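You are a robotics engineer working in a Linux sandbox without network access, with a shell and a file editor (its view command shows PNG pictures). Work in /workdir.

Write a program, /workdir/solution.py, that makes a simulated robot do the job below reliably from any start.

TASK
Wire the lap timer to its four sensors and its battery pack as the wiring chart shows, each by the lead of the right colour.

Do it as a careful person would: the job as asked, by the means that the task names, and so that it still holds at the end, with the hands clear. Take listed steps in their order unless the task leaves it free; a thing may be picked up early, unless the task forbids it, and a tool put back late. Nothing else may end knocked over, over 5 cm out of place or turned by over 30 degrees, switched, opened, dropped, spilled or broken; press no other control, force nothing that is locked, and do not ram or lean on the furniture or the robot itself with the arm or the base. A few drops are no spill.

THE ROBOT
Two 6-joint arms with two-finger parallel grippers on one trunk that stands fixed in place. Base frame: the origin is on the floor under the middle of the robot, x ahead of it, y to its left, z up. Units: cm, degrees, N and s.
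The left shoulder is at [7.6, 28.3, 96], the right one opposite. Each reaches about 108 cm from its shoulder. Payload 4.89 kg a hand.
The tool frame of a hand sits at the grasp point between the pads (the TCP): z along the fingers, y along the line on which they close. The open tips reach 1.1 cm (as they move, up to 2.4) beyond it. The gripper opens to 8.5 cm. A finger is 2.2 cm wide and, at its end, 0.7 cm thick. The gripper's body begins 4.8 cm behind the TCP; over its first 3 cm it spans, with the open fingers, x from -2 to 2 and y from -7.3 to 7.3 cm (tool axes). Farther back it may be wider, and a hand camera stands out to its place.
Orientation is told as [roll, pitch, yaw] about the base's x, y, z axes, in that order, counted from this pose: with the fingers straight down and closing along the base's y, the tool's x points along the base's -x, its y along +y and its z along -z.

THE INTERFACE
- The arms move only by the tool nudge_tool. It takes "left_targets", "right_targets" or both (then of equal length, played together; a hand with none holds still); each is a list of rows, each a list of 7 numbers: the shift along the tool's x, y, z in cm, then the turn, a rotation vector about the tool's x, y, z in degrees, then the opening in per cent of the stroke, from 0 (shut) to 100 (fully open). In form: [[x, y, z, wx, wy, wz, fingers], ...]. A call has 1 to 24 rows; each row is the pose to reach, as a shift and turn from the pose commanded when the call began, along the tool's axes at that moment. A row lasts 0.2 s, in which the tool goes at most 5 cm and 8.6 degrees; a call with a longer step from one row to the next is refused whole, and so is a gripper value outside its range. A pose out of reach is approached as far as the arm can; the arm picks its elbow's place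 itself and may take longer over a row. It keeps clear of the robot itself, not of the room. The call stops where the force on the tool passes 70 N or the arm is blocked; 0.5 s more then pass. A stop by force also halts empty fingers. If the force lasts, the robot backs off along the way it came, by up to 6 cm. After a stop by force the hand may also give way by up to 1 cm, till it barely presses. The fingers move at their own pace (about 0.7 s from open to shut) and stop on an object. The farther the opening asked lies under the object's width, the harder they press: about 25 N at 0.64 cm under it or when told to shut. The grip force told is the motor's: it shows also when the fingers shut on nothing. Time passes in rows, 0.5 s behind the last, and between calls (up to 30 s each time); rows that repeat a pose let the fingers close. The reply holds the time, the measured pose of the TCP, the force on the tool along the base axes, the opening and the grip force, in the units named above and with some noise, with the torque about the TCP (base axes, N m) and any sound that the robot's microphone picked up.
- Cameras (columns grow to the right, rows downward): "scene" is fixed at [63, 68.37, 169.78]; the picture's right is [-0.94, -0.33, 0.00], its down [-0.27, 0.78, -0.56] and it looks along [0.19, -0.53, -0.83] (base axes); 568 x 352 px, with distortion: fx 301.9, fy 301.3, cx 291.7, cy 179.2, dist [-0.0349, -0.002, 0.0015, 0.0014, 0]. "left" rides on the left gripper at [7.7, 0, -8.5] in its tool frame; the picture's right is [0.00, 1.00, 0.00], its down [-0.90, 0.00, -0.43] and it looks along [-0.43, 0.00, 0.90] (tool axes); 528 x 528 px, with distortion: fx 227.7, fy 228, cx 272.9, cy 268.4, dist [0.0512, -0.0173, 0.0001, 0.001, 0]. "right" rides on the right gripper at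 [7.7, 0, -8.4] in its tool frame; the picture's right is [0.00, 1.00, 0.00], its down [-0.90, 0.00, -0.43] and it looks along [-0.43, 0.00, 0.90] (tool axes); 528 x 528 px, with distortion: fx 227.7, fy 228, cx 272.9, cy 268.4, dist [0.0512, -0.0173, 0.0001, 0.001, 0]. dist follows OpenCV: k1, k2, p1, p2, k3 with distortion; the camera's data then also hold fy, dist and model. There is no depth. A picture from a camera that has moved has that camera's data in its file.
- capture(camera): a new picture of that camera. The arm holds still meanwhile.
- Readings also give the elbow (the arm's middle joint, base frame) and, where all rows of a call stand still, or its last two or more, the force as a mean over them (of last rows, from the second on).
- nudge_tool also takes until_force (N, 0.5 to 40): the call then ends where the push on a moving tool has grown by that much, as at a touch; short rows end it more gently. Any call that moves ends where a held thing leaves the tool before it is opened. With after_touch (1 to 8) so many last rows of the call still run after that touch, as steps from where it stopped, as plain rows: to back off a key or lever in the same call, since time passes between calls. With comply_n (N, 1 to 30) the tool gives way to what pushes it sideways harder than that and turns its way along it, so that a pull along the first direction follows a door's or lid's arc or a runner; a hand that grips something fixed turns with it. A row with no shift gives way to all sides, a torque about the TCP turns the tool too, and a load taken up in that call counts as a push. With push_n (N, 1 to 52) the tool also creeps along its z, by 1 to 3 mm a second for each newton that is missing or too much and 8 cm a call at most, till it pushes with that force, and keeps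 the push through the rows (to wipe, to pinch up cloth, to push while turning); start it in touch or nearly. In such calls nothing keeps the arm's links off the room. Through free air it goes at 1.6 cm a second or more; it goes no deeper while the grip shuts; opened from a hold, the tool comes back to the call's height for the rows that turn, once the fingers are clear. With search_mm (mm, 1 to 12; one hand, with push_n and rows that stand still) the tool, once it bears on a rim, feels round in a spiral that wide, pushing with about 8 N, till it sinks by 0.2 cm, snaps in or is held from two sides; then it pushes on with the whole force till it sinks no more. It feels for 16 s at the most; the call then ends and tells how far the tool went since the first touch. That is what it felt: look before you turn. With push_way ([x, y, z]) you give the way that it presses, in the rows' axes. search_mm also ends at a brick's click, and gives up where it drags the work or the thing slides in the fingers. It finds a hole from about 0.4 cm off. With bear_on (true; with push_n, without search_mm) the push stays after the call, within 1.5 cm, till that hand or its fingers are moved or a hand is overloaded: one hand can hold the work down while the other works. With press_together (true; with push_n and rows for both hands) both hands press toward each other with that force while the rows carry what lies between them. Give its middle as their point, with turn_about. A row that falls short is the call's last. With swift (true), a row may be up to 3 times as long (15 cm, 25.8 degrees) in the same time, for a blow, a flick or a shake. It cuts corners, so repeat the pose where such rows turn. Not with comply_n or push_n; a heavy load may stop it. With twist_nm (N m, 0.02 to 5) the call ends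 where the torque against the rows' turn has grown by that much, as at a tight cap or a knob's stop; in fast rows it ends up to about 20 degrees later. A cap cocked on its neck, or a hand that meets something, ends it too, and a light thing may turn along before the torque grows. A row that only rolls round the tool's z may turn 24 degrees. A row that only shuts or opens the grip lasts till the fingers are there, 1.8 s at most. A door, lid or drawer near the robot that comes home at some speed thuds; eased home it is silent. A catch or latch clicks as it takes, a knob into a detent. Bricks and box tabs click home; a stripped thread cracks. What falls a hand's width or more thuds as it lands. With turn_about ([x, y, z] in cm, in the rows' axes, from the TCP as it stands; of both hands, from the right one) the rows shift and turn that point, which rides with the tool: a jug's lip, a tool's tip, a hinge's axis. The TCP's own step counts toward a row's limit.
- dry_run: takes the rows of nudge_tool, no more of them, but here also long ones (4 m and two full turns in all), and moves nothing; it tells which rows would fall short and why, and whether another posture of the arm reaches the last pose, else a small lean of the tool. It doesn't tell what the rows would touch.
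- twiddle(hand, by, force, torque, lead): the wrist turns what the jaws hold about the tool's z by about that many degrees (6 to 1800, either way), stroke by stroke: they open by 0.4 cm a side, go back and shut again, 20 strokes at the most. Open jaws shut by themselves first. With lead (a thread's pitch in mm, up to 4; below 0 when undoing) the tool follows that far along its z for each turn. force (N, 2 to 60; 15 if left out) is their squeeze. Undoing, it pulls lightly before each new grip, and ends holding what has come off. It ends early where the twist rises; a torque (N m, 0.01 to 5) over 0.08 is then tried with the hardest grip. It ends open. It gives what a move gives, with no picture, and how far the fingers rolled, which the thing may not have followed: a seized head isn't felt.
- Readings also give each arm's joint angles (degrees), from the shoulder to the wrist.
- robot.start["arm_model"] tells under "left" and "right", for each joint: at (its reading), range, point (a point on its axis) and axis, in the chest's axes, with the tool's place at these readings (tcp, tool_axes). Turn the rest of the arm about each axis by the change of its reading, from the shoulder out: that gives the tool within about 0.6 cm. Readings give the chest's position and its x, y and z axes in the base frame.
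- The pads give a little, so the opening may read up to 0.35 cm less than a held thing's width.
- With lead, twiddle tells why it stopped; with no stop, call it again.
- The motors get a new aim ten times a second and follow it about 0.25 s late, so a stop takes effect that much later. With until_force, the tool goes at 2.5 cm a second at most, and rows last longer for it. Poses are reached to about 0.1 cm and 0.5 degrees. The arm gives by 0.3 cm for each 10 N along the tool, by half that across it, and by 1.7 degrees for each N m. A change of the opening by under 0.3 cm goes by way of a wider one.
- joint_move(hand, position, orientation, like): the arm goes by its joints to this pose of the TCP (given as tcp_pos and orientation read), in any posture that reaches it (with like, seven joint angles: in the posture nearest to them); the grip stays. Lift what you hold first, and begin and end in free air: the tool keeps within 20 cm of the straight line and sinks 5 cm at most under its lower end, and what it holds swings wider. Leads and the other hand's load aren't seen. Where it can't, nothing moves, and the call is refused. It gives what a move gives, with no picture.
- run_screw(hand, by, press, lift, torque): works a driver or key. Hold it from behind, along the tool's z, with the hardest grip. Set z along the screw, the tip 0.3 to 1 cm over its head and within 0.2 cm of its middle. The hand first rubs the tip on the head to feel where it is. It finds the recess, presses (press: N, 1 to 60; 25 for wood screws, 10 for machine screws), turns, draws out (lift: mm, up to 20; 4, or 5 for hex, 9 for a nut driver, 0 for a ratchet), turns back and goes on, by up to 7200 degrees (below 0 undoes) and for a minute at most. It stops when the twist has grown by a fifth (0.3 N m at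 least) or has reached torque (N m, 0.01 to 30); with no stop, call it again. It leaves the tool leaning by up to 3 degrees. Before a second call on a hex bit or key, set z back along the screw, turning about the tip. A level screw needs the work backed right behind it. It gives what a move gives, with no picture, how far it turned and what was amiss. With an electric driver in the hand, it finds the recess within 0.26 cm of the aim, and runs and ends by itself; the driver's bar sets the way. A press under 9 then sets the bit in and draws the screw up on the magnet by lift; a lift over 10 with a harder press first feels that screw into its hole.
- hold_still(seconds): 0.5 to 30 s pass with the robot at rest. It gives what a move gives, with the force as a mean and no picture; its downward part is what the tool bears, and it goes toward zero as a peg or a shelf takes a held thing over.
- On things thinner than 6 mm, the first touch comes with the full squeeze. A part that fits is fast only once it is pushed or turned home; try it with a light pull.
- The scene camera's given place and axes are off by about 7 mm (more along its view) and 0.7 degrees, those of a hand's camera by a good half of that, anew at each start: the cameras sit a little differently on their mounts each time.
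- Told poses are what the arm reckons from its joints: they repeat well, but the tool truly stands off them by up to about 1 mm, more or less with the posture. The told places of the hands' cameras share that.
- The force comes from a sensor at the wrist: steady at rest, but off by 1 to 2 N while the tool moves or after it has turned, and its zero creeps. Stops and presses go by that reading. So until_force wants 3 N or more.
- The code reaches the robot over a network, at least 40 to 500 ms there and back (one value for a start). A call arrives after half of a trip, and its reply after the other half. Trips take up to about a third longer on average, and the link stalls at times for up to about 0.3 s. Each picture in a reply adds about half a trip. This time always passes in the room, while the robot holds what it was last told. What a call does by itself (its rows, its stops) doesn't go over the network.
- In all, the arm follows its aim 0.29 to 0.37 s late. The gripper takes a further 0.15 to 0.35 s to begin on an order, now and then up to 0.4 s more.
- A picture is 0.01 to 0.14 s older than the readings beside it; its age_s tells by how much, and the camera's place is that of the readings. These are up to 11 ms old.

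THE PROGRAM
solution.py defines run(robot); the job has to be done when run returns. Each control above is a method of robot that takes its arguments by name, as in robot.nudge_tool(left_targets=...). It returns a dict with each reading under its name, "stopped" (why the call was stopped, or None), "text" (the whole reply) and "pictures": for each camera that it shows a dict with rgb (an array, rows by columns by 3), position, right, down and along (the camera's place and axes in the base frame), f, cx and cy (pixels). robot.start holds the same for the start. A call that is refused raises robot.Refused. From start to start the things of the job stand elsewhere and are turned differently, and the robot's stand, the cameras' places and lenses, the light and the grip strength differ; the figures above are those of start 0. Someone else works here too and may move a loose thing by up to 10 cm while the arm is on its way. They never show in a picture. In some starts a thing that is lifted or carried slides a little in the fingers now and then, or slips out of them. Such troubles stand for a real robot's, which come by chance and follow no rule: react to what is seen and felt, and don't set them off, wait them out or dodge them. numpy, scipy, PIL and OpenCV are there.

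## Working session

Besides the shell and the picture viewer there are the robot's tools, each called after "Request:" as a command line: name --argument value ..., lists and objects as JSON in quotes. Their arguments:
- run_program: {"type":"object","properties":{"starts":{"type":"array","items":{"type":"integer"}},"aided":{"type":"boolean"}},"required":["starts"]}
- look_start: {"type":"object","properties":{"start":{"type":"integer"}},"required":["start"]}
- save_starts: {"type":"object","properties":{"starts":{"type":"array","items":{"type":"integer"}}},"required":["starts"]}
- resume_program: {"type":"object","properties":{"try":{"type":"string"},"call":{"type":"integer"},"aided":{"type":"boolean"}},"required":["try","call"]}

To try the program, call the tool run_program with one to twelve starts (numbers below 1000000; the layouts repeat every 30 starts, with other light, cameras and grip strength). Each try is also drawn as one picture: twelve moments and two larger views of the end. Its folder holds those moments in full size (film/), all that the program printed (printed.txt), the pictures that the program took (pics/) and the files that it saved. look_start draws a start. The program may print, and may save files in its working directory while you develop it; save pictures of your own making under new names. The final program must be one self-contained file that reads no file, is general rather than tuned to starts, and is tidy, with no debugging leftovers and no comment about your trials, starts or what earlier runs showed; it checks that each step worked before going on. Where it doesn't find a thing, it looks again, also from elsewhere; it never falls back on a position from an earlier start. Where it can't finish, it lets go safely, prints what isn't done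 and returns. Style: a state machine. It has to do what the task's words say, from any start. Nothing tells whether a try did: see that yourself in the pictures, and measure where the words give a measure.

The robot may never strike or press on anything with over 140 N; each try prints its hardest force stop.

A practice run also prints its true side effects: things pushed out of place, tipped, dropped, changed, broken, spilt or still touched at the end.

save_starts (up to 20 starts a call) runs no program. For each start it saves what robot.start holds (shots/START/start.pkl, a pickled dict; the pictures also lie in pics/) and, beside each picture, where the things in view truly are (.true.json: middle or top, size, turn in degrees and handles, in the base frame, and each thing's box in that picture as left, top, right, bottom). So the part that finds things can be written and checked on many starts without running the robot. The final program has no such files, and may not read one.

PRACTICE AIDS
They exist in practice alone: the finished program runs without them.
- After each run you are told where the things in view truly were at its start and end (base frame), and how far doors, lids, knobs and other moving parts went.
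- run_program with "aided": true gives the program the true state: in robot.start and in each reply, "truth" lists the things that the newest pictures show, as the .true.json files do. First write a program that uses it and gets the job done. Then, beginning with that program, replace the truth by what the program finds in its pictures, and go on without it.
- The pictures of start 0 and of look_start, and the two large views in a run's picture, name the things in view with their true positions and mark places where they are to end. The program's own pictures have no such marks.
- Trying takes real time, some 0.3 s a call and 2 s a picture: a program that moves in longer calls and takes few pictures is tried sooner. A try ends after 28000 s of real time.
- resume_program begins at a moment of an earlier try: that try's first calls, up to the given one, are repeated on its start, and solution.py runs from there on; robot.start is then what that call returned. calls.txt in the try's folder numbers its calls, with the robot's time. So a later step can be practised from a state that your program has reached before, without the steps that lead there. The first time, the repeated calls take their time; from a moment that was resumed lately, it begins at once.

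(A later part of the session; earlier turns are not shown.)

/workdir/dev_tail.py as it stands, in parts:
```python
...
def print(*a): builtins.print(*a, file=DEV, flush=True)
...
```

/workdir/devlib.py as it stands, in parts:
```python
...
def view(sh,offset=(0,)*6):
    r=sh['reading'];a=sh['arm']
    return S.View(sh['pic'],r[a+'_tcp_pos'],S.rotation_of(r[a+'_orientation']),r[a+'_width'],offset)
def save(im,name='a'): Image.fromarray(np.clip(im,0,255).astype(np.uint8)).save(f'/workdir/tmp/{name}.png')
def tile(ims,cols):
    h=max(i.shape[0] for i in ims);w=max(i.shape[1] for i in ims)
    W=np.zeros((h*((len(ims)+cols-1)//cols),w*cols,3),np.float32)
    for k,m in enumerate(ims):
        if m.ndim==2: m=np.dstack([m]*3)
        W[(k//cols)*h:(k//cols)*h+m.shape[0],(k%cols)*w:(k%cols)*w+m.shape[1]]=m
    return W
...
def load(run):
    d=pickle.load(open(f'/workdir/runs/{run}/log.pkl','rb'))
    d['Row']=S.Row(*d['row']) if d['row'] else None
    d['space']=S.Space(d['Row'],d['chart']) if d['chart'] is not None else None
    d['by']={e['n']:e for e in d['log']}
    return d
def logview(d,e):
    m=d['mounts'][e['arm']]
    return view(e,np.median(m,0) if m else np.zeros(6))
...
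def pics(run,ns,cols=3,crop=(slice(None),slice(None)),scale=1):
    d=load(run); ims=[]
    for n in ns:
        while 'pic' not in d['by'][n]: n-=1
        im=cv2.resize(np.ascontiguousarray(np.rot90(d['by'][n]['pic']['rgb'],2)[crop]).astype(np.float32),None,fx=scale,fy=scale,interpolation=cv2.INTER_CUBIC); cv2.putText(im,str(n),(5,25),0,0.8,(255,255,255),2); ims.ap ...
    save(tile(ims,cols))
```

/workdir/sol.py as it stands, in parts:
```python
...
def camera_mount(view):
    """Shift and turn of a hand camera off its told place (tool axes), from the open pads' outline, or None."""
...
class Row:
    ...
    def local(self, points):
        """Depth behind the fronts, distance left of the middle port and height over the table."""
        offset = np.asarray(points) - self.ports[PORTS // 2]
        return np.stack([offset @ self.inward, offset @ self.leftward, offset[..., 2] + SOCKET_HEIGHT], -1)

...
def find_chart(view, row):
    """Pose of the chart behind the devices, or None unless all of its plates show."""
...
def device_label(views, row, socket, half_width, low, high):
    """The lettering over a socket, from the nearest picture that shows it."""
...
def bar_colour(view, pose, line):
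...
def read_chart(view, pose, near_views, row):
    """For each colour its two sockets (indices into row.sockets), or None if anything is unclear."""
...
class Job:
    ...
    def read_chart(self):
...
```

```bash
cd /workdir && cat src/h_plan.py src/i_job.py
```

```text
# ---------------------------------------------------------------- planning

HOVER, TRAVEL_HEIGHT, LANE = 5.0, 19.0, -11.5
INSERT_TILTS, OTHER_TILTS = (20, 25, 15, 30, 10, 35), (0, 40)
FINGER_CLEARANCE = 0.13


@dataclass
class Grasp:
    """A way to take a plug, or its cable at some distance (trail) from it, and where to bring it."""
    hand: Hand
    pose: Pose
    opening: float
    colour: str
    point: np.ndarray
    cost: float
    plug: Plug = None
    backward: bool = False
    trail: float = 0.0
    socket: int = None
    spot: Pose = None

    @property
    def hover(self):
        return self.pose.shifted(HOVER * UP)


def grasp_pose(arm, point, table, tilt, yaw):
    """The pose in which the fingers stand on the table on both sides of a barrel's middle."""
    axes = leaning(tilt, yaw)
    front, back = axes @ [-PAD_HALF_WIDTH, 0, TIP_SHUT], axes @ [PAD_HALF_WIDTH, 0, TIP_SHUT]
    tcp = point + 0.8 * heading(yaw) - front
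    return arm.pose(np.r_[tcp[:2], table - back[2]], tilt, yaw)


def cable_pose(arm, point, table, tilt, yaw):
    """The pose in which the lowest corners of the fingers stand on both sides of a point of a cable."""
    tcp = np.r_[point[:2], table] - leaning(tilt, yaw) @ [PAD_HALF_WIDTH * min(tilt / 15, 1), 0, TIP_SHUT]
    return arm.pose(tcp, tilt, yaw)


class Planner:
    """Chooses grasps, places to lay a plug down, and routes."""

    def __init__(self, space, hands):
        self.space, self.row, self.hands = space, space.row, hands

    def insert_pose(self, hand, tilt, socket, gap):
        """About where a hand is when it holds a plug's pin so far before a socket."""
        middle = self.row.sockets[socket] - (PIN_END + gap) * self.row.inward
        return grasp_pose(hand.arm, middle, middle[2] - BARREL_RADIUS, tilt, self.row.yaw)

    def reaches(self, hand, tilt, socket):
        return tilt in INSERT_TILTS and hand.arm.wrist(self.insert_pose(hand, tilt, socket, -2.0)) is not None

    def can_stand(self, hand, pose, opening):
        return self.space.room(hand.arm, [pose, pose.shifted(HOVER / 2 * UP), pose.shifted(HOVER * UP)], opening) > 0.3

    def plug_grasps(self, table, plug, sockets, hands):
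        """The ways to take a plug, each with the nearest of the sockets if the hand can bring it there."""
        socket = min(sockets, key=lambda index: np.linalg.norm(self.row.sockets[index] - plug.middle))
        grasps = []
        for opening in (2.9, 2.2):
            clutter = table.clutter(plug.middle, plug.yaw, BARREL_RADIUS + 0.15, opening / 2 + PAD_THICKNESS + 0.2)
            for hand, tilt, backward in itertools.product(hands, INSERT_TILTS + OTHER_TILTS, (False, True)):
                pose = grasp_pose(hand.arm, plug.middle, self.row.table, tilt, plug.yaw + 180 * backward)
                if self.can_stand(hand, pose, opening):
                    direct = not backward and self.reaches(hand, tilt, socket)
                    cost = (min(clutter, 8) + 3 * (not direct) + backward + abs(tilt - 20) / 20 + 0.5 * (opening < 2.5)
                            + 0.3 * (hand.arm.side * plug.middle[1] < 0))
                    grasps.append(Grasp(hand, pose, opening, plug.colour, plug.middle, cost, plug, backward,
                                        socket=socket if direct else None))
        return sorted(grasps, key=lambda grasp: grasp.cost)

    def cable_grasps(self, table, colour, end):
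        """The ways to take a cable, the nearest to the end that is to be moved first."""
        beads = table.cable(colour)
        trails = along_cable(beads, end)
        for index in np.argsort(trails):
            bead = beads[index]
            near = beads[np.linalg.norm(beads - bead, axis=1) < 1.9]
            if len(near) < 4 or any(np.linalg.norm(plug.middle - bead) < 4.2 for plug in table.plugs):
                continue
            yaw = yaw_of(np.linalg.svd(near - near.mean(axis=0))[2][0])
            if table.clutter(bead, yaw, 0.7, 2.2) > 0.5:
                continue
            for tilt, turn, hand in itertools.product((0, 15, 30), (0, 180), self.hands):
                pose = cable_pose(hand.arm, bead, self.row.table, tilt, yaw + turn)
                if self.can_stand(hand, pose, 2.6):
                    yield Grasp(hand, pose, 2.6, colour, bead, 10.0, trail=float(trails[index]))

    def lane_spots(self, table, anchor, slack):
        """Bare places before the row, within the slack of a socket that holds the lead, with their bare radius."""
        spots = grid(self.row.point(-15, -60, 0), 1.5 * self.row.inward, 1.5 * self.row.leftward, 7, 81).reshape(-1, 3)
        if anchor is not None:
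            spots = spots[np.linalg.norm(spots - anchor, axis=1) < slack]
        return spots, table.at(table.bare_round(), spots)

    def relay_spot(self, table, grasp, sockets, anchor):
        """Where to lay a plug so that a hand can take it from there to its socket; None if nowhere."""
        socket = min(sockets, key=lambda index: np.linalg.norm(self.row.sockets[index] - grasp.point))
        takers = [(hand, tilt) for hand in self.hands for tilt in INSERT_TILTS if self.reaches(hand, tilt, socket)]
        spots, bare = self.lane_spots(table, anchor, LEAD_LENGTH - 12)
        costs = 2 * (4 - np.minimum(bare, 4)) + 0.02 * np.linalg.norm(spots - grasp.point, axis=1)
        for index, turn in itertools.product(np.argsort(costs), (0, 45, -45, 90, -90)):
            yaw = self.row.yaw + turn
            pose = grasp_pose(grasp.hand.arm, spots[index], self.row.table, grasp.pose.tilt, yaw + 180 * grasp.backward)
            if self.can_stand(grasp.hand, pose, 4.0) and any(all(
                    self.can_stand(hand, grasp_pose(hand.arm, spots[index] + shift * self.row.leftward, self.row.table,
                                                    tilt, yaw), 4.0) for shift in (-3, 3)) for hand, tilt in takers):
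                return pose
        return None

    def tug_spot(self, table, grasp, end, anchor):
        """Where to pull a cable so that the plug at its end comes to lie in the open; None if nowhere."""
        spots, bare = self.lane_spots(table, anchor, LEAD_LENGTH - 6 - grasp.trail)
        spans = np.linalg.norm(end - spots, axis=1, keepdims=True)
        ends = spots + (end - spots) * np.minimum(grasp.trail / np.maximum(spans, 0.1), 1)
        costs = (10 - np.minimum(self.space.distance(ends), 10) + 3 - np.minimum(table.at(table.bare_round(), ends), 3)
                 + 1.5 - np.minimum(bare, 1.5) + 0.02 * np.linalg.norm(spots - grasp.point, axis=1))
        for index, turn in itertools.product(np.argsort(costs), (0, 40, -40)):
            pose = cable_pose(grasp.hand.arm, spots[index], self.row.table, grasp.pose.tilt, grasp.pose.yaw + turn)
            if np.linalg.norm(ends[index] - end) > 6 and self.can_stand(grasp.hand, pose, 4.0):
                return pose
        return None

    def in_lane(self, pose):
        return pose.shifted((LANE - self.row.local(pose.tcp)[0]) * self.row.inward)

    def best_route(self, hand, routes, width, margin):
        """The first of the routes that leaves the margin, else the roomiest that touches nothing; or None."""
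        best, most = None, 0.0
        for route in routes:
            room = self.space.room_along(hand.arm, [hand.pose] + route, width)
            if room > most:
                best, most = route, room
            if room >= margin:
                break
        return best

    def travel_route(self, hand, goal, width):
        """Poses that bring an empty hand to the goal over the devices and round the chart."""
        height = self.row.table + TRAVEL_HEIGHT
        first, last = (pose.at_height(max(pose.tcp[2], height)) for pose in (hand.pose, goal))
        back = [pose.shifted(-6 * self.row.inward) for pose in (first, last)]
        lane = [self.in_lane(pose) for pose in (first, last)]
        middles = [[first, last], [first, back[1]], [back[0], last], back, [first, lane[1]], [lane[0], last],
                   [first] + lane + [last], [back[0]] + lane + [back[1]]]
        ends = self.space.room(hand.arm, [hand.pose, goal], width)
        return self.best_route(hand, [middle + [goal] for middle in middles], width, min(1.5, ends - 0.2))

    def carry_route(self, hand, goal):
        """Poses that bring a lead low round the row's end and along the lane before it, to end over the goal."""
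        outward = np.sign(self.row.local(hand.pose.tcp)[1]) * self.row.leftward
        routes = []
        for height, aside, turn_early in itertools.product((8.5, 11.0, 15.0), (0, 5, 10, 16), (True, False)):
            lifted = hand.pose.at_height(max(hand.pose.tcp[2], self.row.table + height))
            out = lifted.shifted(aside * outward)
            front = self.in_lane(out).at_height(self.row.table + min(height, 11.0))
            if turn_early:
                front = Pose(front.tcp, goal.tilt, goal.yaw)
            routes.append([lifted, out, front, self.in_lane(goal).at_height(front.tcp[2]), goal.at_height(self.row.table + 8.5)])
        return self.best_route(hand, routes, 1.4, min(2.0, self.space.room(hand.arm, [hand.pose], 1.4) - 0.1))
# ---------------------------------------------------------------- the job

class State(enum.Enum):
    FIND_DEVICES = enum.auto()
    READ_CHART = enum.auto()
    SURVEY = enum.auto()
    CHOOSE = enum.auto()
    APPROACH = enum.auto()
    PICK = enum.auto()
    CARRY = enum.auto()
    INSERT = enum.auto()
    LAY_DOWN = enum.auto()
    LET_GO = enum.auto()
    INSPECT = enum.auto()
    FINISH = enum.auto()
    DONE = enum.auto()


class Job:
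    """The state machine. Each state is the method of its name, and returns the next state."""
    TRIES_PER_LEAD, PUSHES, INSPECTIONS = 14, 4, 4

    def __init__(self, robot):
        self.hands = self.left, self.right = [Hand(robot, name) for name in HANDS]
        self.hand = self.left
        self.row = self.space = self.planner = self.wiring = self.table = self.grasp = self.held = None
        self.label_views, self.failed_at = [], []
        self.tries = dict.fromkeys(COLOURS, 0)
        self.colour, self.inspections = None, 0

    def run(self):
        state = State.FIND_DEVICES
        while state is not State.DONE:
            state = getattr(self, state.name.lower())()

    # ------------------------------------------------------------ looking

    def other(self, hand):
        return self.right if hand is self.left else self.left

    def rest_pose(self, hand):
        return Pose(hand.arm.base + [58.0, 6.0 * hand.arm.side, 4.0], 15.0, 0.0)

    def look_ahead(self, tcp, tilt):
        """A picture from the free air before the devices, with the other hand out of the way."""
        hand = self.left if tcp[1] > -16 else self.right
        for mover, goal in ((self.other(hand), self.rest_pose(self.other(hand))), (hand, Pose(np.array(tcp), tilt, 0.0))):
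            if np.linalg.norm(mover.pose.tcp - goal.tcp) > 1:
                mover.move(goal)
        return hand.look()

    def travel(self, hand, goal, opening=STROKE):
        """Bring an empty hand to a pose; whether it got there."""
        if np.linalg.norm(hand.pose.tcp - goal.tcp) < 0.1 and abs(hand.pose.tilt - goal.tilt) < 1:
            return True
        for width in (opening, min(opening, 2.2)):
            route = self.planner.travel_route(hand, goal, width)
            if route:
                hand.opening = width
                return hand.move(*route)
        return False

    def post(self, hand):
        """Where a hand waits and overlooks its side of the table."""
        side = self.row.local(hand.arm.base)[1]
        poses = [Pose(self.row.point(depth, side, 24), 0.0, self.row.yaw) for depth in (3, -2, -8)]
        return next((pose for pose in poses if self.space.room(hand.arm, [pose], STROKE) > 3), poses[-1])

    def look_from(self, hand, pose):
        """A picture from a pose, or None if the hand cannot go there."""
        if self.space.room(hand.arm, [pose], STROKE) < 1.5:
            return None
        self.travel(self.other(hand), self.post(self.other(hand)))
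        return hand.look() if self.travel(hand, pose) else None

    def add_look(self, hand, pose):
        view = self.look_from(hand, pose)
        if view is not None:
            self.table.add(Sight(view, self.space))

    def search(self, colour):
        """Look from further places, the nearest to the lead's cable first, till its loose plugs are seen."""
        places = []
        for hand in self.hands:
            outer = self.row.local(hand.arm.base)[1]
            end = hand.arm.side * (hand.arm.side * self.row.local(self.row.boxes)[:, 1]).max()
            for depth, side, height, tilt, yaw in ((12, outer, 21, 22, 0), (10, outer + 12 * hand.arm.side, 21, 22, 0),
                                                   (6, end + 8 * hand.arm.side, 19, 0, -50 * hand.arm.side),
                                                   (-8, end, 19, 0, 0), (-12, outer, 19, 0, 0)):
                places.append((hand, Pose(self.row.point(depth, side, height), tilt, self.row.yaw + yaw)))
        beads = self.table.cable(colour)
        if len(beads):
            places.sort(key=lambda place: np.linalg.norm(beads[:, :2] - place[1].tcp[:2], axis=1).min())
        for hand, pose in places[:5] if len(beads) else places:
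            if len(self.table.loose(colour)) >= len(self.open_sockets(colour)):
                return
            self.add_look(hand, pose)

    def open_sockets(self, colour):
        return [socket for socket in self.wiring[colour] if socket not in self.space.plugged]

    # ------------------------------------------------------------ states

    def find_devices(self):
        for hand in (self.right, self.left):
            hand.move(self.rest_pose(hand))
            hand.look()
        for x, y, z in ((66, -6, 94), (66, 4, 94), (66, -15, 94), (60, -6, 97), (72, -6, 96)):
            row = find_row(self.look_ahead((x, y, z), 40.0))
            if row is None:
                continue
            sides = row.local(row.boxes)[:, 1]
            self.label_views = [self.look_ahead(row.point(-11, side, 12), 50.0)
                                for side in (sides.max() - 4, 0, sides.min() + 6)]
            self.row = refine_row(row, self.label_views)
            if self.row is not None:
                return State.READ_CHART
        print("The lap timer and its five devices were not found.")
        return State.FINISH

    def read_chart(self):
        for depth, side, height in ((-13, -3, 34), (-13, 8, 34), (-13, -13, 34), (-20, -3, 36), (-8, -3, 38)):
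            view = self.look_ahead(self.row.point(depth, side, height), 75.0)
            chart = find_chart(view, self.row)
            self.wiring = None if chart is None else read_chart(view, chart, self.label_views, self.row)
            if self.wiring is not None:
                self.space = Space(self.row, chart)
                self.planner = Planner(self.space, self.hands)
                self.hand = min(self.hands, key=lambda hand: abs(hand.pose.tcp[1]))
                return State.SURVEY
            for socket in self.row.sockets[[PORTS, PORTS // 2, -1]]:
                self.label_views.append(self.look_ahead(socket - 10 * self.row.inward + 9 * UP - side / 4 * self.row.leftward, 50.0))
        print("The wiring chart could not be read.")
        return State.FINISH

    def survey(self):
        self.table = TableMap(self.space)
        self.add_look(self.hand, Pose(self.row.point(-5, -3, 24), 0.0, self.row.yaw))
        for hand in (self.hand, self.other(self.hand)):
            self.add_look(hand, self.post(hand))
        return State.CHOOSE

    def choose(self):
        """Go on with a lead that is begun; else take the one that has the farthest to go."""
        def distance(colour):
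            beads = self.table.cable(colour)
            side = self.row.local(beads.mean(axis=0))[1] if len(beads) else 0.0
            return -abs(side) - (0 if side < 0 else 100)

        colours = [colour for colour in COLOURS if self.open_sockets(colour) and self.tries[colour] < self.TRIES_PER_LEAD]
        if not colours:
            return State.INSPECT
        self.colour = min(colours, key=lambda colour: (self.tries[colour] // 7, len(self.open_sockets(colour)),
                                                       -distance(colour)))
        self.tries[self.colour] += 1
        self.search(self.colour)
        self.grasp = self.plug_grasp() or self.cable_grasp()
        return State.APPROACH if self.grasp else State.SURVEY

    def anchor(self):
        """The socket that already holds the lead in hand, or None."""
        return next((self.row.sockets[socket] for socket in self.wiring[self.colour] if socket in self.space.plugged), None)

    def failures_near(self, point):
        return sum(np.linalg.norm((point - place)[:2]) < 2 for place in self.failed_at)

    def loose_plugs(self):
        return self.table.loose(self.colour)[:len(self.open_sockets(self.colour))]

    def plug_grasp(self):
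        sockets = self.open_sockets(self.colour)
        grasps = [grasp for plug in self.loose_plugs() if self.failures_near(plug.middle) < 2
                  for grasp in self.planner.plug_grasps(self.table, plug, sockets, self.hands)[:3]]
        for grasp in sorted(grasps, key=lambda grasp: grasp.cost + 2 * self.failures_near(grasp.point)):
            if grasp.socket is None:
                grasp.spot = self.planner.relay_spot(self.table, grasp, sockets, self.anchor())
            if grasp.socket is not None or grasp.spot is not None:
                return grasp
        return None

    def cable_grasp(self):
        """A pull at the cable that brings a hidden, hemmed-in or distant plug into the open."""
        plugs, beads, anchor = self.loose_plugs(), self.table.cable(self.colour), self.anchor()
        if len(beads) < 4:
            return None
        end = plugs[0].middle if plugs else beads[along_cable(beads, beads[0] if anchor is None else anchor).argmax()]
        grasps = (grasp for grasp in self.planner.cable_grasps(self.table, self.colour, end)
                  if not self.failures_near(grasp.point))
        for grasp in itertools.islice(grasps, 12):
            grasp.spot = self.planner.tug_spot(self.table, grasp, end, anchor)
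            if grasp.spot is not None:
                return grasp
        return None

    def give_up_grasp(self, reason):
        print(f"{self.colour} lead: {reason}")
        self.failed_at.append(self.grasp.point)
        return State.LET_GO

    def approach(self):
        """Hover over the place of the grasp, and see from near that the lead still lies there."""
        self.hand = hand = self.grasp.hand
        self.travel(self.other(hand), self.post(self.other(hand)))
        for _ in range(3):
            if not self.travel(hand, self.grasp.hover, self.grasp.opening):
                return self.give_up_grasp("the hand did not get over it")
            near = TableMap(self.space)
            near.add(Sight(hand.look(), self.space))
            grasp = self.seen_again(near)
            if grasp is None:
                return self.give_up_grasp("it is not where it was seen")
            shift = np.linalg.norm(grasp.point - self.grasp.point) + abs(grasp.pose.yaw - self.grasp.pose.yaw) / 15
            self.grasp = grasp
            if shift < 2.5:
                return State.PICK
        return self.give_up_grasp("it keeps shifting")

    def seen_again(self, near):
        """The grasp, set right by a near picture; None if that does not show the thing."""
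        old = self.grasp
        if old.plug is None:
            beads = near.cable(self.colour)
            beads = beads[np.linalg.norm(beads - old.point, axis=1) < 1.3]
            if not len(beads):
                return None
            shift = (beads.mean(axis=0) - old.point) @ old.pose.axes[:, 1] * old.pose.axes[:, 1]
            return replace(old, pose=old.pose.shifted(shift), point=old.point + shift)
        plug = min(near.loose(self.colour), key=lambda plug: np.linalg.norm(plug.middle - old.point), default=None)
        if plug is None or np.linalg.norm(plug.middle - old.point) > 12:
            return None
        sockets = self.open_sockets(self.colour) if old.socket is None else [old.socket]
        for grasp in self.planner.plug_grasps(near, plug, sockets, [self.hand]):
            if old.socket is not None and grasp.socket is not None:
                return grasp
            if old.socket is None and (grasp.pose.tilt, grasp.backward) == (old.pose.tilt, old.backward):
                return replace(grasp, spot=old.spot)
        return None

    def touch_down(self, pose):
        """Lower the hand onto the table at a pose; how much higher than that it met something, or None."""
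        hand = self.hand
        if not hand.move(pose.at_height(hand.pose.tcp[2])):
            return None
        if hand.move(pose.shifted(1.0 * UP), step=0.5, guard=5.0):
            if hand.move(pose.shifted(-0.7 * UP), step=0.2, guard=3.5):
                return None
        return hand.pose.tcp[2] - pose.tcp[2]

    def pick(self):
        hand, grasp = self.hand, self.grasp
        hand.opening = grasp.opening
        height = self.touch_down(grasp.pose)
        if height is None or height > 0.75:
            return self.give_up_grasp("the fingers did not get down beside it")
        hand.move(hand.pose.shifted(FINGER_CLEARANCE * UP))
        hand.grip(0.0)
        if not self.holding():
            return self.give_up_grasp(f"the fingers shut to {hand.width:.2f} cm")
        self.held = (grasp.point - hand.pose.tcp) @ hand.pose.axes * [1, 0, 1]
        return State.CARRY

    def holding(self):
        low, high = (1.1, 1.6) if self.grasp.plug else (0.1, 0.6)
        return low < self.hand.width < high

    def before_socket(self, hole, gap):
        """The pose that holds the pin so far before a hole."""
        pose = Pose(hole, self.grasp.pose.tilt, self.row.yaw)
        return pose.shifted(-(PIN_END + gap) * self.row.inward - pose.axes @ self.held)

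    def carry(self):
        hand, grasp = self.hand, self.grasp
        inserting = grasp.socket is not None
        route = self.planner.carry_route(hand, self.before_socket(self.row.sockets[grasp.socket], 3.0) if inserting else grasp.spot)
        if route is None:
            return self.give_up_grasp("there is no room to carry it")
        if not hand.move(*route, step=2.0, guard=6.0) or not self.holding():
            return self.give_up_grasp("it caught on something" if self.holding() else "it slipped out of the fingers")
        return State.INSERT if inserting else State.LAY_DOWN

    def insert(self):
        hand, socket = self.hand, self.grasp.socket
        hole = self.row.sockets[socket]
        for _ in range(self.PUSHES):
            if not hand.move(self.before_socket(hole - 0.5 * UP, 3.0), step=1.0, guard=6.0) or not self.holding():
                break
            view = hand.look()
            seen = see_hole(view, self.row, hole, 0.45)
            hole = hole if seen is None else seen
            self.note("aim", hole=hole - self.row.sockets[socket], seen=seen is not None)
            if hand.move(self.before_socket(hole, 2.5), self.before_socket(hole, 0.6), step=0.5, guard=6.0):
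                hand.move(self.before_socket(hole, -1.8), step=0.16, guard=17.0)
            self.note("push", gap=(self.before_socket(hole, 0).tcp - hand.tcp) @ self.row.inward)
            if hand.heard("snap"):
                self.space.plugged[socket] = self.colour
                return State.LET_GO
            hand.move(hand.pose.shifted(-2 * self.row.inward), step=1.0)
        return self.give_up_grasp("its plug did not go into the socket")

    def note(self, *words, **values):
        pass

    def lay_down(self):
        if self.touch_down(self.grasp.spot) is not None:
            self.hand.move(self.hand.pose.shifted(0.1 * UP))
        return State.LET_GO

    def let_go(self):
        """Open the fingers, as low as is safe if they still hold a loose lead, and lift them clear."""
        hand = self.hand
        if hand.opening == 0 and hand.width > 0.1 and self.grasp.socket not in self.space.plugged:
            if -8 < self.row.local(hand.pose.tcp)[0] < 0:
                hand.move(self.planner.in_lane(hand.pose), step=2.0, guard=6.0)
            low = hand.pose.at_height(self.grasp.pose.tcp[2])
            if hand.pose.tcp[2] > low.tcp[2] + 1 and self.planner.can_stand(hand, low, 2.2):
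                self.touch_down(low)
        hand.grip(max(2.2, hand.opening))
        hand.move(hand.pose.at_height(max(hand.pose.tcp[2], self.row.table + 10)), step=1.5)
        return State.SURVEY

    def inspect(self):
        """Look at each socket from the front, and take up again what is not plugged in."""
        self.inspections += 1
        sides = self.row.local(self.row.boxes)[:, 1]
        for hand, side in ((self.left, sides.max() - 4), (self.left, 0), (self.right, sides.min() + 6)):
            view = self.look_from(hand, Pose(self.row.point(-11, side, 13), 45.0, self.row.yaw))
            self.hand = hand
            for socket in list(self.space.plugged) if view is not None else []:
                if see_hole(view, self.row, self.row.sockets[socket], 0.35) is not None:
                    print(f"{self.space.plugged.pop(socket)} lead: a plug has come out")
        again = any(self.open_sockets(colour) and self.tries[colour] < self.TRIES_PER_LEAD for colour in COLOURS)
        return State.SURVEY if again and self.inspections < self.INSPECTIONS else State.FINISH

    def finish(self):
        for hand in self.hands:
            if self.planner is None:
                hand.move(self.rest_pose(hand))
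            else:
                self.travel(hand, self.rest_pose(hand))
        undone = [colour for colour in COLOURS if self.wiring is None or self.open_sockets(colour)]
        print("Not done: the " + ", ".join(undone) + " lead(s)." if undone else "All five leads are plugged in.")
        return State.DONE


def run(robot):
    Job(robot).run()
```

```bash
cd /workdir && cat devlib.py dev_tail.py show.py mk.sh; ls runs
```

```text
import pickle,glob,sys,importlib,numpy as np,cv2
from PIL import Image
def build(out='/workdir/sol.py'):
    src='\n\n'.join(open(f).read().rstrip()+'\n' for f in sorted(glob.glob('/workdir/src/*.py')))
    open(out,'w').write(src)
build()
import sol as S
SURVEY=(1,2,5,6,8,12,14,17,22,23,24,27)
def survey(s): return pickle.load(open(f'/workdir/runs/009_start{s}/shots.pkl','rb'))
def view(sh,offset=(0,)*6):
    r=sh['reading'];a=sh['arm']
    return S.View(sh['pic'],r[a+'_tcp_pos'],S.rotation_of(r[a+'_orientation']),r[a+'_width'],offset)
def save(im,name='a'): Image.fromarray(np.clip(im,0,255).astype(np.uint8)).save(f'/workdir/tmp/{name}.png')
def tile(ims,cols):
    h=max(i.shape[0] for i in ims);w=max(i.shape[1] for i in ims)
    W=np.zeros((h*((len(ims)+cols-1)//cols),w*cols,3),np.float32)
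    for k,m in enumerate(ims):
        if m.ndim==2: m=np.dstack([m]*3)
        W[(k//cols)*h:(k//cols)*h+m.shape[0],(k%cols)*w:(k%cols)*w+m.shape[1]]=m
    return W
if __name__=='__main__' and len(sys.argv)>1: build('/workdir/solution.py')
PAL=np.array([(0,0,0),(60,0,60),(110,90,60),(255,0,0),(0,255,0),(0,110,255),(255,255,0),(255,255,255)],np.float32)
def draw_map(m):
    im=PAL[m.labels+3].copy()
    def px(p): c=(m.space.row.local(p)[:2]-m.CORNER)/m.CELL; return (int(c[1]),int(c[0]))
    for p in m.plugs:
        col=tuple(map(float,PAL[3+S.COLOURS.index(p.colour)]))
        cv2.line(im,px(p.middle-S.heading(p.yaw)),px(p.middle+S.heading(p.yaw)),col,5); cv2.line(im,px(p.middle),px(p.middle+3*S.heading(p.yaw)),(255,0,255),1)
    return im[::-1,::-1]
def load(run):
    d=pickle.load(open(f'/workdir/runs/{run}/log.pkl','rb'))
    d['Row']=S.Row(*d['row']) if d['row'] else None
    d['space']=S.Space(d['Row'],d['chart']) if d['chart'] is not None else None
    d['by']={e['n']:e for e in d['log']}
    return d
def logview(d,e):
    m=d['mounts'][e['arm']]
    return view(e,np.median(m,0) if m else np.zeros(6))
def maps(run,which=None,cols=4,crop=(slice(60,280),slice(30,650))):
    d=load(run); ims=[]
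    for n,labels,plugs in d['maps']:
        if which and n not in which: continue
        m=S.TableMap(d['space']); m.labels=labels.astype(int); m.plugs=[S.Plug(*p) for p in plugs]
        im=np.ascontiguousarray(draw_map(m)[crop]); cv2.putText(im,str(n),(300,30),0,0.9,(255,255,255),2); ims.append(im)
    save(tile(ims,cols))
def pics(run,ns,cols=3,crop=(slice(None),slice(None)),scale=1):
    d=load(run); ims=[]
    for n in ns:
        while 'pic' not in d['by'][n]: n-=1
        im=cv2.resize(np.ascontiguousarray(np.rot90(d['by'][n]['pic']['rgb'],2)[crop]).astype(np.float32),None,fx=scale,fy=scale,interpolation=cv2.INTER_CUBIC); cv2.putText(im,str(n),(5,25),0,0.8,(255,255,255),2); ims.append(im)
    save(tile(ims,cols))


# ================= development logging (not part of the final program)
import pickle, time, traceback, builtins
DEV = open('dev.txt', 'w')
def print(*a): builtins.print(*a, file=DEV, flush=True)
np.set_printoptions(precision=2, suppress=True, linewidth=160)
class Spy:
    def __init__(self, robot):
        self.robot, self.start, self.log, self.n, self.time, self.truth = robot, robot.start, [], 0, 0.0, robot.start.get("truth")
        self.Refused = robot.Refused; self.state = ""
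    def nudge_tool(self, **kw):
        self.n += 1
        r = self.robot.nudge_tool(**kw); self.time = r["time"]; self.last = r
        heard = [l for l in r["text"].splitlines() if "heard" in l]
        self.log.append(dict(n=self.n, state=self.state, kw=kw, reading={k: v for k, v in r.items() if k not in ("pictures", "truth")}))
        if heard or (r["stopped"] and self.state not in ("pick", "insert", "lay_down")): print("   ", self.n, self.state, r["stopped"], heard)
        return r
    def capture(self, camera):
        self.n += 1
        r = self.robot.capture(camera=camera); self.truth = r.get("truth")
        self.log.append(dict(n=self.n, state=self.state, arm=camera, pic=r["pictures"][camera], truth=self.truth,
                             reading={k: v for k, v in self.last.items() if k not in ("pictures", "truth")}))
        return r
class DevJob(Job):
    def note(self, *words, **values):
        print("   ", self.spy.n, *words, {k: np.round(np.asarray(v, float), 2).tolist() for k, v in values.items()})
    def run(self):
        state, t0 = State.FIND_DEVICES, time.time()
        while state is not State.DONE:
            name = self.spy.state = state.name.lower(); k = len(self.spy.log)
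            state = getattr(self, name)()
            g = self.grasp
            for e in self.spy.log[k:]:
                if "pic" in e: e.update(colour=self.colour, held=self.held, socket=g and g.socket, plugged=dict(self.space.plugged) if self.space else {}, tilt=g and g.pose.tilt)
            if name == "read_chart": print(self.wiring, self.row.ports[2], self.space and self.space.chart, [len(h.mounts) for h in self.hands])
            if name == "choose":
                print(self.spy.n, f"t={self.spy.time:.0f} wall={time.time() - t0:.0f}", self.colour, g and (g.hand.name, "plug" if g.plug else f"cable {g.trail:.0f}", g.point[:2], f"tilt {g.pose.tilt} yaw {g.pose.yaw:.0f} back {g.backward} cost {g.cost:.1f}", g.socket, g.spot and (g.spot.tcp[:2], round(g.spot.yaw))))
                self.maps.append((self.spy.n, self.table.labels.astype(np.int8), [(p.colour, p.middle, p.yaw, p.score) for p in self.table.plugs]))
            if name == "pick": self.note("picked", w=self.hand.width, dz=self.hand.tcp[2] - g.pose.tcp[2], cost=g.cost, tilt=g.pose.tilt)
            if DEV_STOP(self, name): break
        builtins.print(self.tries, len(self.space.plugged))
        print("end", self.spy.n, f"t={self.spy.time:.0f} wall={time.time() - t0:.0f}", self.tries)
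def DEV_STOP(job, name): return False
def run(robot):
    spy = Spy(robot); job = DevJob(spy); job.spy = spy; job.maps = []
    try: job.run()
    except Exception: builtins.print('CRASH'); print(traceback.format_exc())
    finally:
        r = job.row
        pickle.dump(dict(log=spy.log, maps=job.maps, row=r and (r.ports, r.boxes, r.yaw), chart=job.space and job.space.chart, mounts={h.name: h.mounts for h in job.hands}), open("log.pkl", "wb"))
import sys,re
for d in sys.argv[1:]:
    t=open(f'runs/{d}/dev.txt').read()
    t=re.sub(r"array\(|np\.float64|\(|\)|'|\{|\}|,","",t); t=re.sub(r" +"," ",t)
    t=t.replace(" back False","").replace(" None","").replace("seen: 1.0","").replace("hole: ","").replace("[heard: snap]","SNAP")
    t=re.sub(r" insert[^\n]*SNAP\n \d+ push"," SNAP",t); t=re.sub(r"\n (?=\d)"," | ",t)
    print('==',d); print(t)
#!/bin/bash
# mk.sh dev | final
cd /workdir; python3 devlib.py x
if [ "$1" = dev ]; then cat dev_tail.py >> solution.py; fi
python3 -c "import ast;ast.parse(open('/workdir/solution.py').read())"; wc -l solution.py
002_start1
004_start0
005_start0
006_start0
007_start0
008_start0
009_start1
009_start12
009_start14
009_start17
009_start2
009_start22
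009_start23
009_start24
009_start27
009_start5
009_start6
009_start8
010_start1
010_start14
010_start5
010_start8
011_start1
011_start14
011_start5
011_start8
```

```bash
cd /workdir && cat > t_ch14.py <<'EOF'
from devlib import *
d=load('011_start14')
row=d['Row']
pics_=[e for e in d['log'] if 'pic' in e]
for e in pics_: print(e['n'],e['state'],e['arm'],np.round(e['reading'][e['arm']+'_tcp_pos'],1),e['reading'][e['arm']+'_orientation'])
print(row.ports[2],row.yaw,row.local(row.boxes)[:,1], d['mounts'])
lab=[logview(d,e) for e in pics_ if e['state']=='find_devices'][-3:]
for e in pics_:
    if e['state']=='read_chart' and abs(e['reading'][e['arm']+'_orientation'][1]+75)<3:
        v=logview(d,e); pose=S.find_chart(v,row); print(e['n'],pose)
        if pose is not None:
            print(S.read_chart(v,pose,lab,row), [S.bar_colour(v,pose,l) for l in S.CHART_LINES])
print([ (t['name'],t.get('middle')) for t in pics_[-1]['truth']][:30] if pics_[-1]['truth'] else None)
EOF
python3 t_ch14.py
```

```text
2 find_devices right [ 63.9 -48.  100. ] [0.2, -15.1, 0.0]
4 find_devices left [ 64.  48. 100.] [-0.2, -15.0, 0.3]
6 find_devices left [66. -6. 94.] [0.0, -39.7, -0.1]
8 find_devices left [71.  13.9 86. ] [0.1, -49.9, 0.2]
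10 find_devices left [70.9 -1.1 86. ] [0.0, -49.9, 0.1]
13 find_devices right [ 70.9 -21.6  86. ] [0.1, -49.8, -0.2]
16 read_chart left [ 69.1  -4.3 108. ] [-0.2, -74.8, 0.2]
18 read_chart left [72.1 18.8 86.6] [-0.2, -50.3, 0.0]
20 read_chart left [72.1 -0.5 86.6] [0.0, -50.1, 0.0]
23 read_chart right [ 72.2 -26.6  86.6] [-0.2, -50.1, 0.2]
26 read_chart left [ 69.1   6.8 108. ] [-0.6, -74.9, 0.9]
28 read_chart left [72.1 16.  86.5] [0.1, -50.1, 0.1]
30 read_chart left [72.2 -3.3 86.6] [0.1, -50.1, 0.1]
33 read_chart right [ 72.2 -29.4  86.6] [0.2, -50.2, -0.2]
36 read_chart left [ 69.2 -14.3 108. ] [-0.6, -75.2, 0.8]
38 read_chart left [72.  21.2 86.5] [0.1, -50.1, -0.3]
40 read_chart left [72.1  2.  86.5] [0.2, -50.0, -0.3]
43 read_chart right [ 72.2 -24.2  86.6] [0.0, -50.0, -0.2]
46 read_chart left [ 62.2  -4.2 110. ] [-0.9, -75.1, 0.9]
48 read_chart left [72.1 18.7 86.6] [0.0, -49.9, 0.0]
50 read_chart left [72.2 -0.5 86.6] [0.1, -49.9, 0.0]
53 read_chart right [ 72.2 -26.6  86.6] [0.2, -50.0, 0.1]
56 read_chart left [ 74.2  -4.2 112. ] [-0.2, -74.9, 0.5]
58 read_chart left [72.  18.8 86.6] [-0.2, -50.0, 0.1]
60 read_chart left [72.2 -0.5 86.6] [-0.1, -50.0, 0.0]
63 read_chart right [ 72.3 -26.6  86.6] [-0.1, -50.0, 0.1]
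[82.16231822 -1.19412176 77.5705347 ] 0.23809738113717357 [ 19.21529857  12.68315712 -13.46607008 -19.99032897 -26.17775283] {'left': [array([-0.48859643,  0.05925427, -0.1087705 ,  0.2667374 , -0.02194166,
       -0.19074685]), array([-0.415669  ,  0.09772857, -0.13152356,  0.45851935, -0.00893701,
       -0.03899423]), array([-0.40073638,  0.00475178, -0.12434183,  0.10043774, -0.0219834 ,
       -0.36141856]), array([-0.37084647, -0.00951139, -0.09048233,  0.01904903, -0.02119455,
       -0.34393585]), array([-0.44139241,  0.05169747, -0.14308899,  0.17782808, -0.02357879,
       -0.27984673])], 'right': [array([ 0.78476943, -0.06831819, -0.44156096,  0.1460609 , -0.01579448,
       -0.10594198]), array([ 0.80762451, -0.11968077, -0.45845421, -0.16811765, -0.00376157,
       -0.37556579]), array([ 0.72818503, -0.08910304, -0.46221101, -0.00318929, -0.01286269,
       -0.20329339]), array([ 0.80742721, -0.09755799, -0.44097334, -0.09566087, -0.01363708,
       -0.35867818]), array([ 0.75703207, -0.04709567, -0.43624169,  0.14907367, -0.01410841,
       -0.22845916])]}
16 [109.01903003  -1.0778588   74.11244719 -10.04188986]
{'blue': (0, 5), 'red': (1, 7), 'white': (2, 6), 'green': (3, 9), 'yellow': (4, 8)} ['blue', 'red', 'white', 'green', 'yellow']
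26 [109.04300635  -1.1021501   74.12808268  -9.83993673]
{'blue': (0, 5), 'red': (1, 7), 'white': (2, 6), 'green': (3, 9), 'yellow': (4, 8)} ['blue', 'red', 'white', 'green', 'yellow']
36 [109.10812896  -1.02493098  74.12835235  -9.91594178]
{'blue': (0, 5), 'red': (1, 7), 'white': (2, 6), 'green': (3, 9), 'yellow': (4, 8)} ['blue', 'red', 'white', 'green', 'yellow']
46 [109.07294972  -1.08906476  74.12171898 -10.00466386]
{'blue': (0, 5), 'red': (1, 7), 'white': (2, 6), 'green': (3, 9), 'yellow': (4, 8)} ['blue', 'red', 'white', 'green', 'yellow']
56 [109.12149474  -1.08361481  74.10194849  -9.6971623 ]
{'blue': (0, 5), 'red': (1, 7), 'white': (2, 6), 'green': (3, 9), 'yellow': (4, 8)} ['blue', 'red', 'white', 'green', 'yellow']
[('blue lead', None), ('blue plug', None), ('blue plug', None), ('red lead', None), ('red plug', None), ('red plug', None), ('white lead', None), ('white plug', None), ('white plug', None), ('green lead', None), ('green plug', None), ('green plug', None), ('yellow lead', None), ('yellow plug', None), ('yellow plug', None), ('wiring chart', None)]
```

```bash
cd /workdir && cat runs/011_start14/dev.txt | head -20; cat > t_ch14.py <<'EOF'
from devlib import *
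d=load('011_start14')
row=d['Row']
pics_=[e for e in d['log'] if 'pic' in e]
mounts={'left':[],'right':[]}; views={}
for e in pics_:
    a=e['arm']
    if len(mounts[a])<5:
        m=S.camera_mount(view(e)); 
        if m is not None: mounts[a].append(m)
    views[e['n']]=view(e,np.median(mounts[a],0) if mounts[a] else np.zeros(6))
    print(e['n'],len(mounts[a]),end='; ')
lab=[views[n] for n in (8,10,13)]
v=views[16]; pose=S.find_chart(v,row); print(pose)
print(S.read_chart(v,pose,lab,row))
numbers=[S.device_label(lab,row,s,1.0,1.15,3.1) for s in row.ports]
names=[S.device_label(lab,row,s,2.33,1.55,2.87) for s in row.boxes]
print([n is None for n in numbers+names])
save(tile([cv2.resize(n,None,fx=2,fy=2) for n in numbers+names if n is not None],5))
EOF
python3 t_ch14.py; diff <(sed -n '/def read_chart(view/,/return {colour/p' runs/011_start14/solution.py 2>/dev/null) <(sed -n '/def read_chart(view/,/return {colour/p' sol.py); ls runs/011_start14
```

```text
The wiring chart could not be read.
None [82.16 -1.19 77.57] None [5, 5]
Not done: the red, green, blue, yellow, white lead(s).
Traceback (most recent call last):
  File "solution.py", line 1393, in run
    try: job.run()
         ~~~~~~~^^
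  File "solution.py", line 1388, in run
    builtins.print(self.tries, len(self.space.plugged))
                                   ^^^^^^^^^^^^^^^^^^
AttributeError: 'NoneType' object has no attribute 'plugged'

2 0; 4 1; 6 2; 8 3; 10 3; 13 0; 16 4; 18 5; 20 5; 23 1; 26 5; 28 5; 30 5; 33 2; 36 5; 38 5; 40 5; 43 3; 46 5; 48 5; 50 5; 53 4; 56 5; 58 5; 60 5; 63 5; [108.94127322  -1.10832044  74.10991479 -10.23437196]
None
[False, False, False, False, False, False, False, False, False, False]
calls.txt
dev.txt
film
film.png
log.pkl
pics
printed.txt
solution.py
```

View /workdir/tmp/a.png

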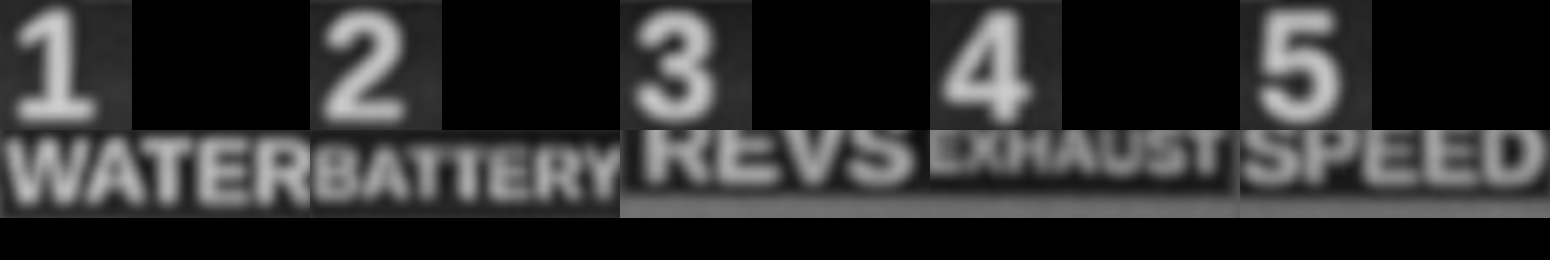

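```bash
cd /workdir && python3 -c "
from devlib import *
pics('011_start14',[2,4,6,10,13,23],3)
import shutil; shutil.copy('tmp/a.png','tmp/b.png')"
```

```text
(no output)
```

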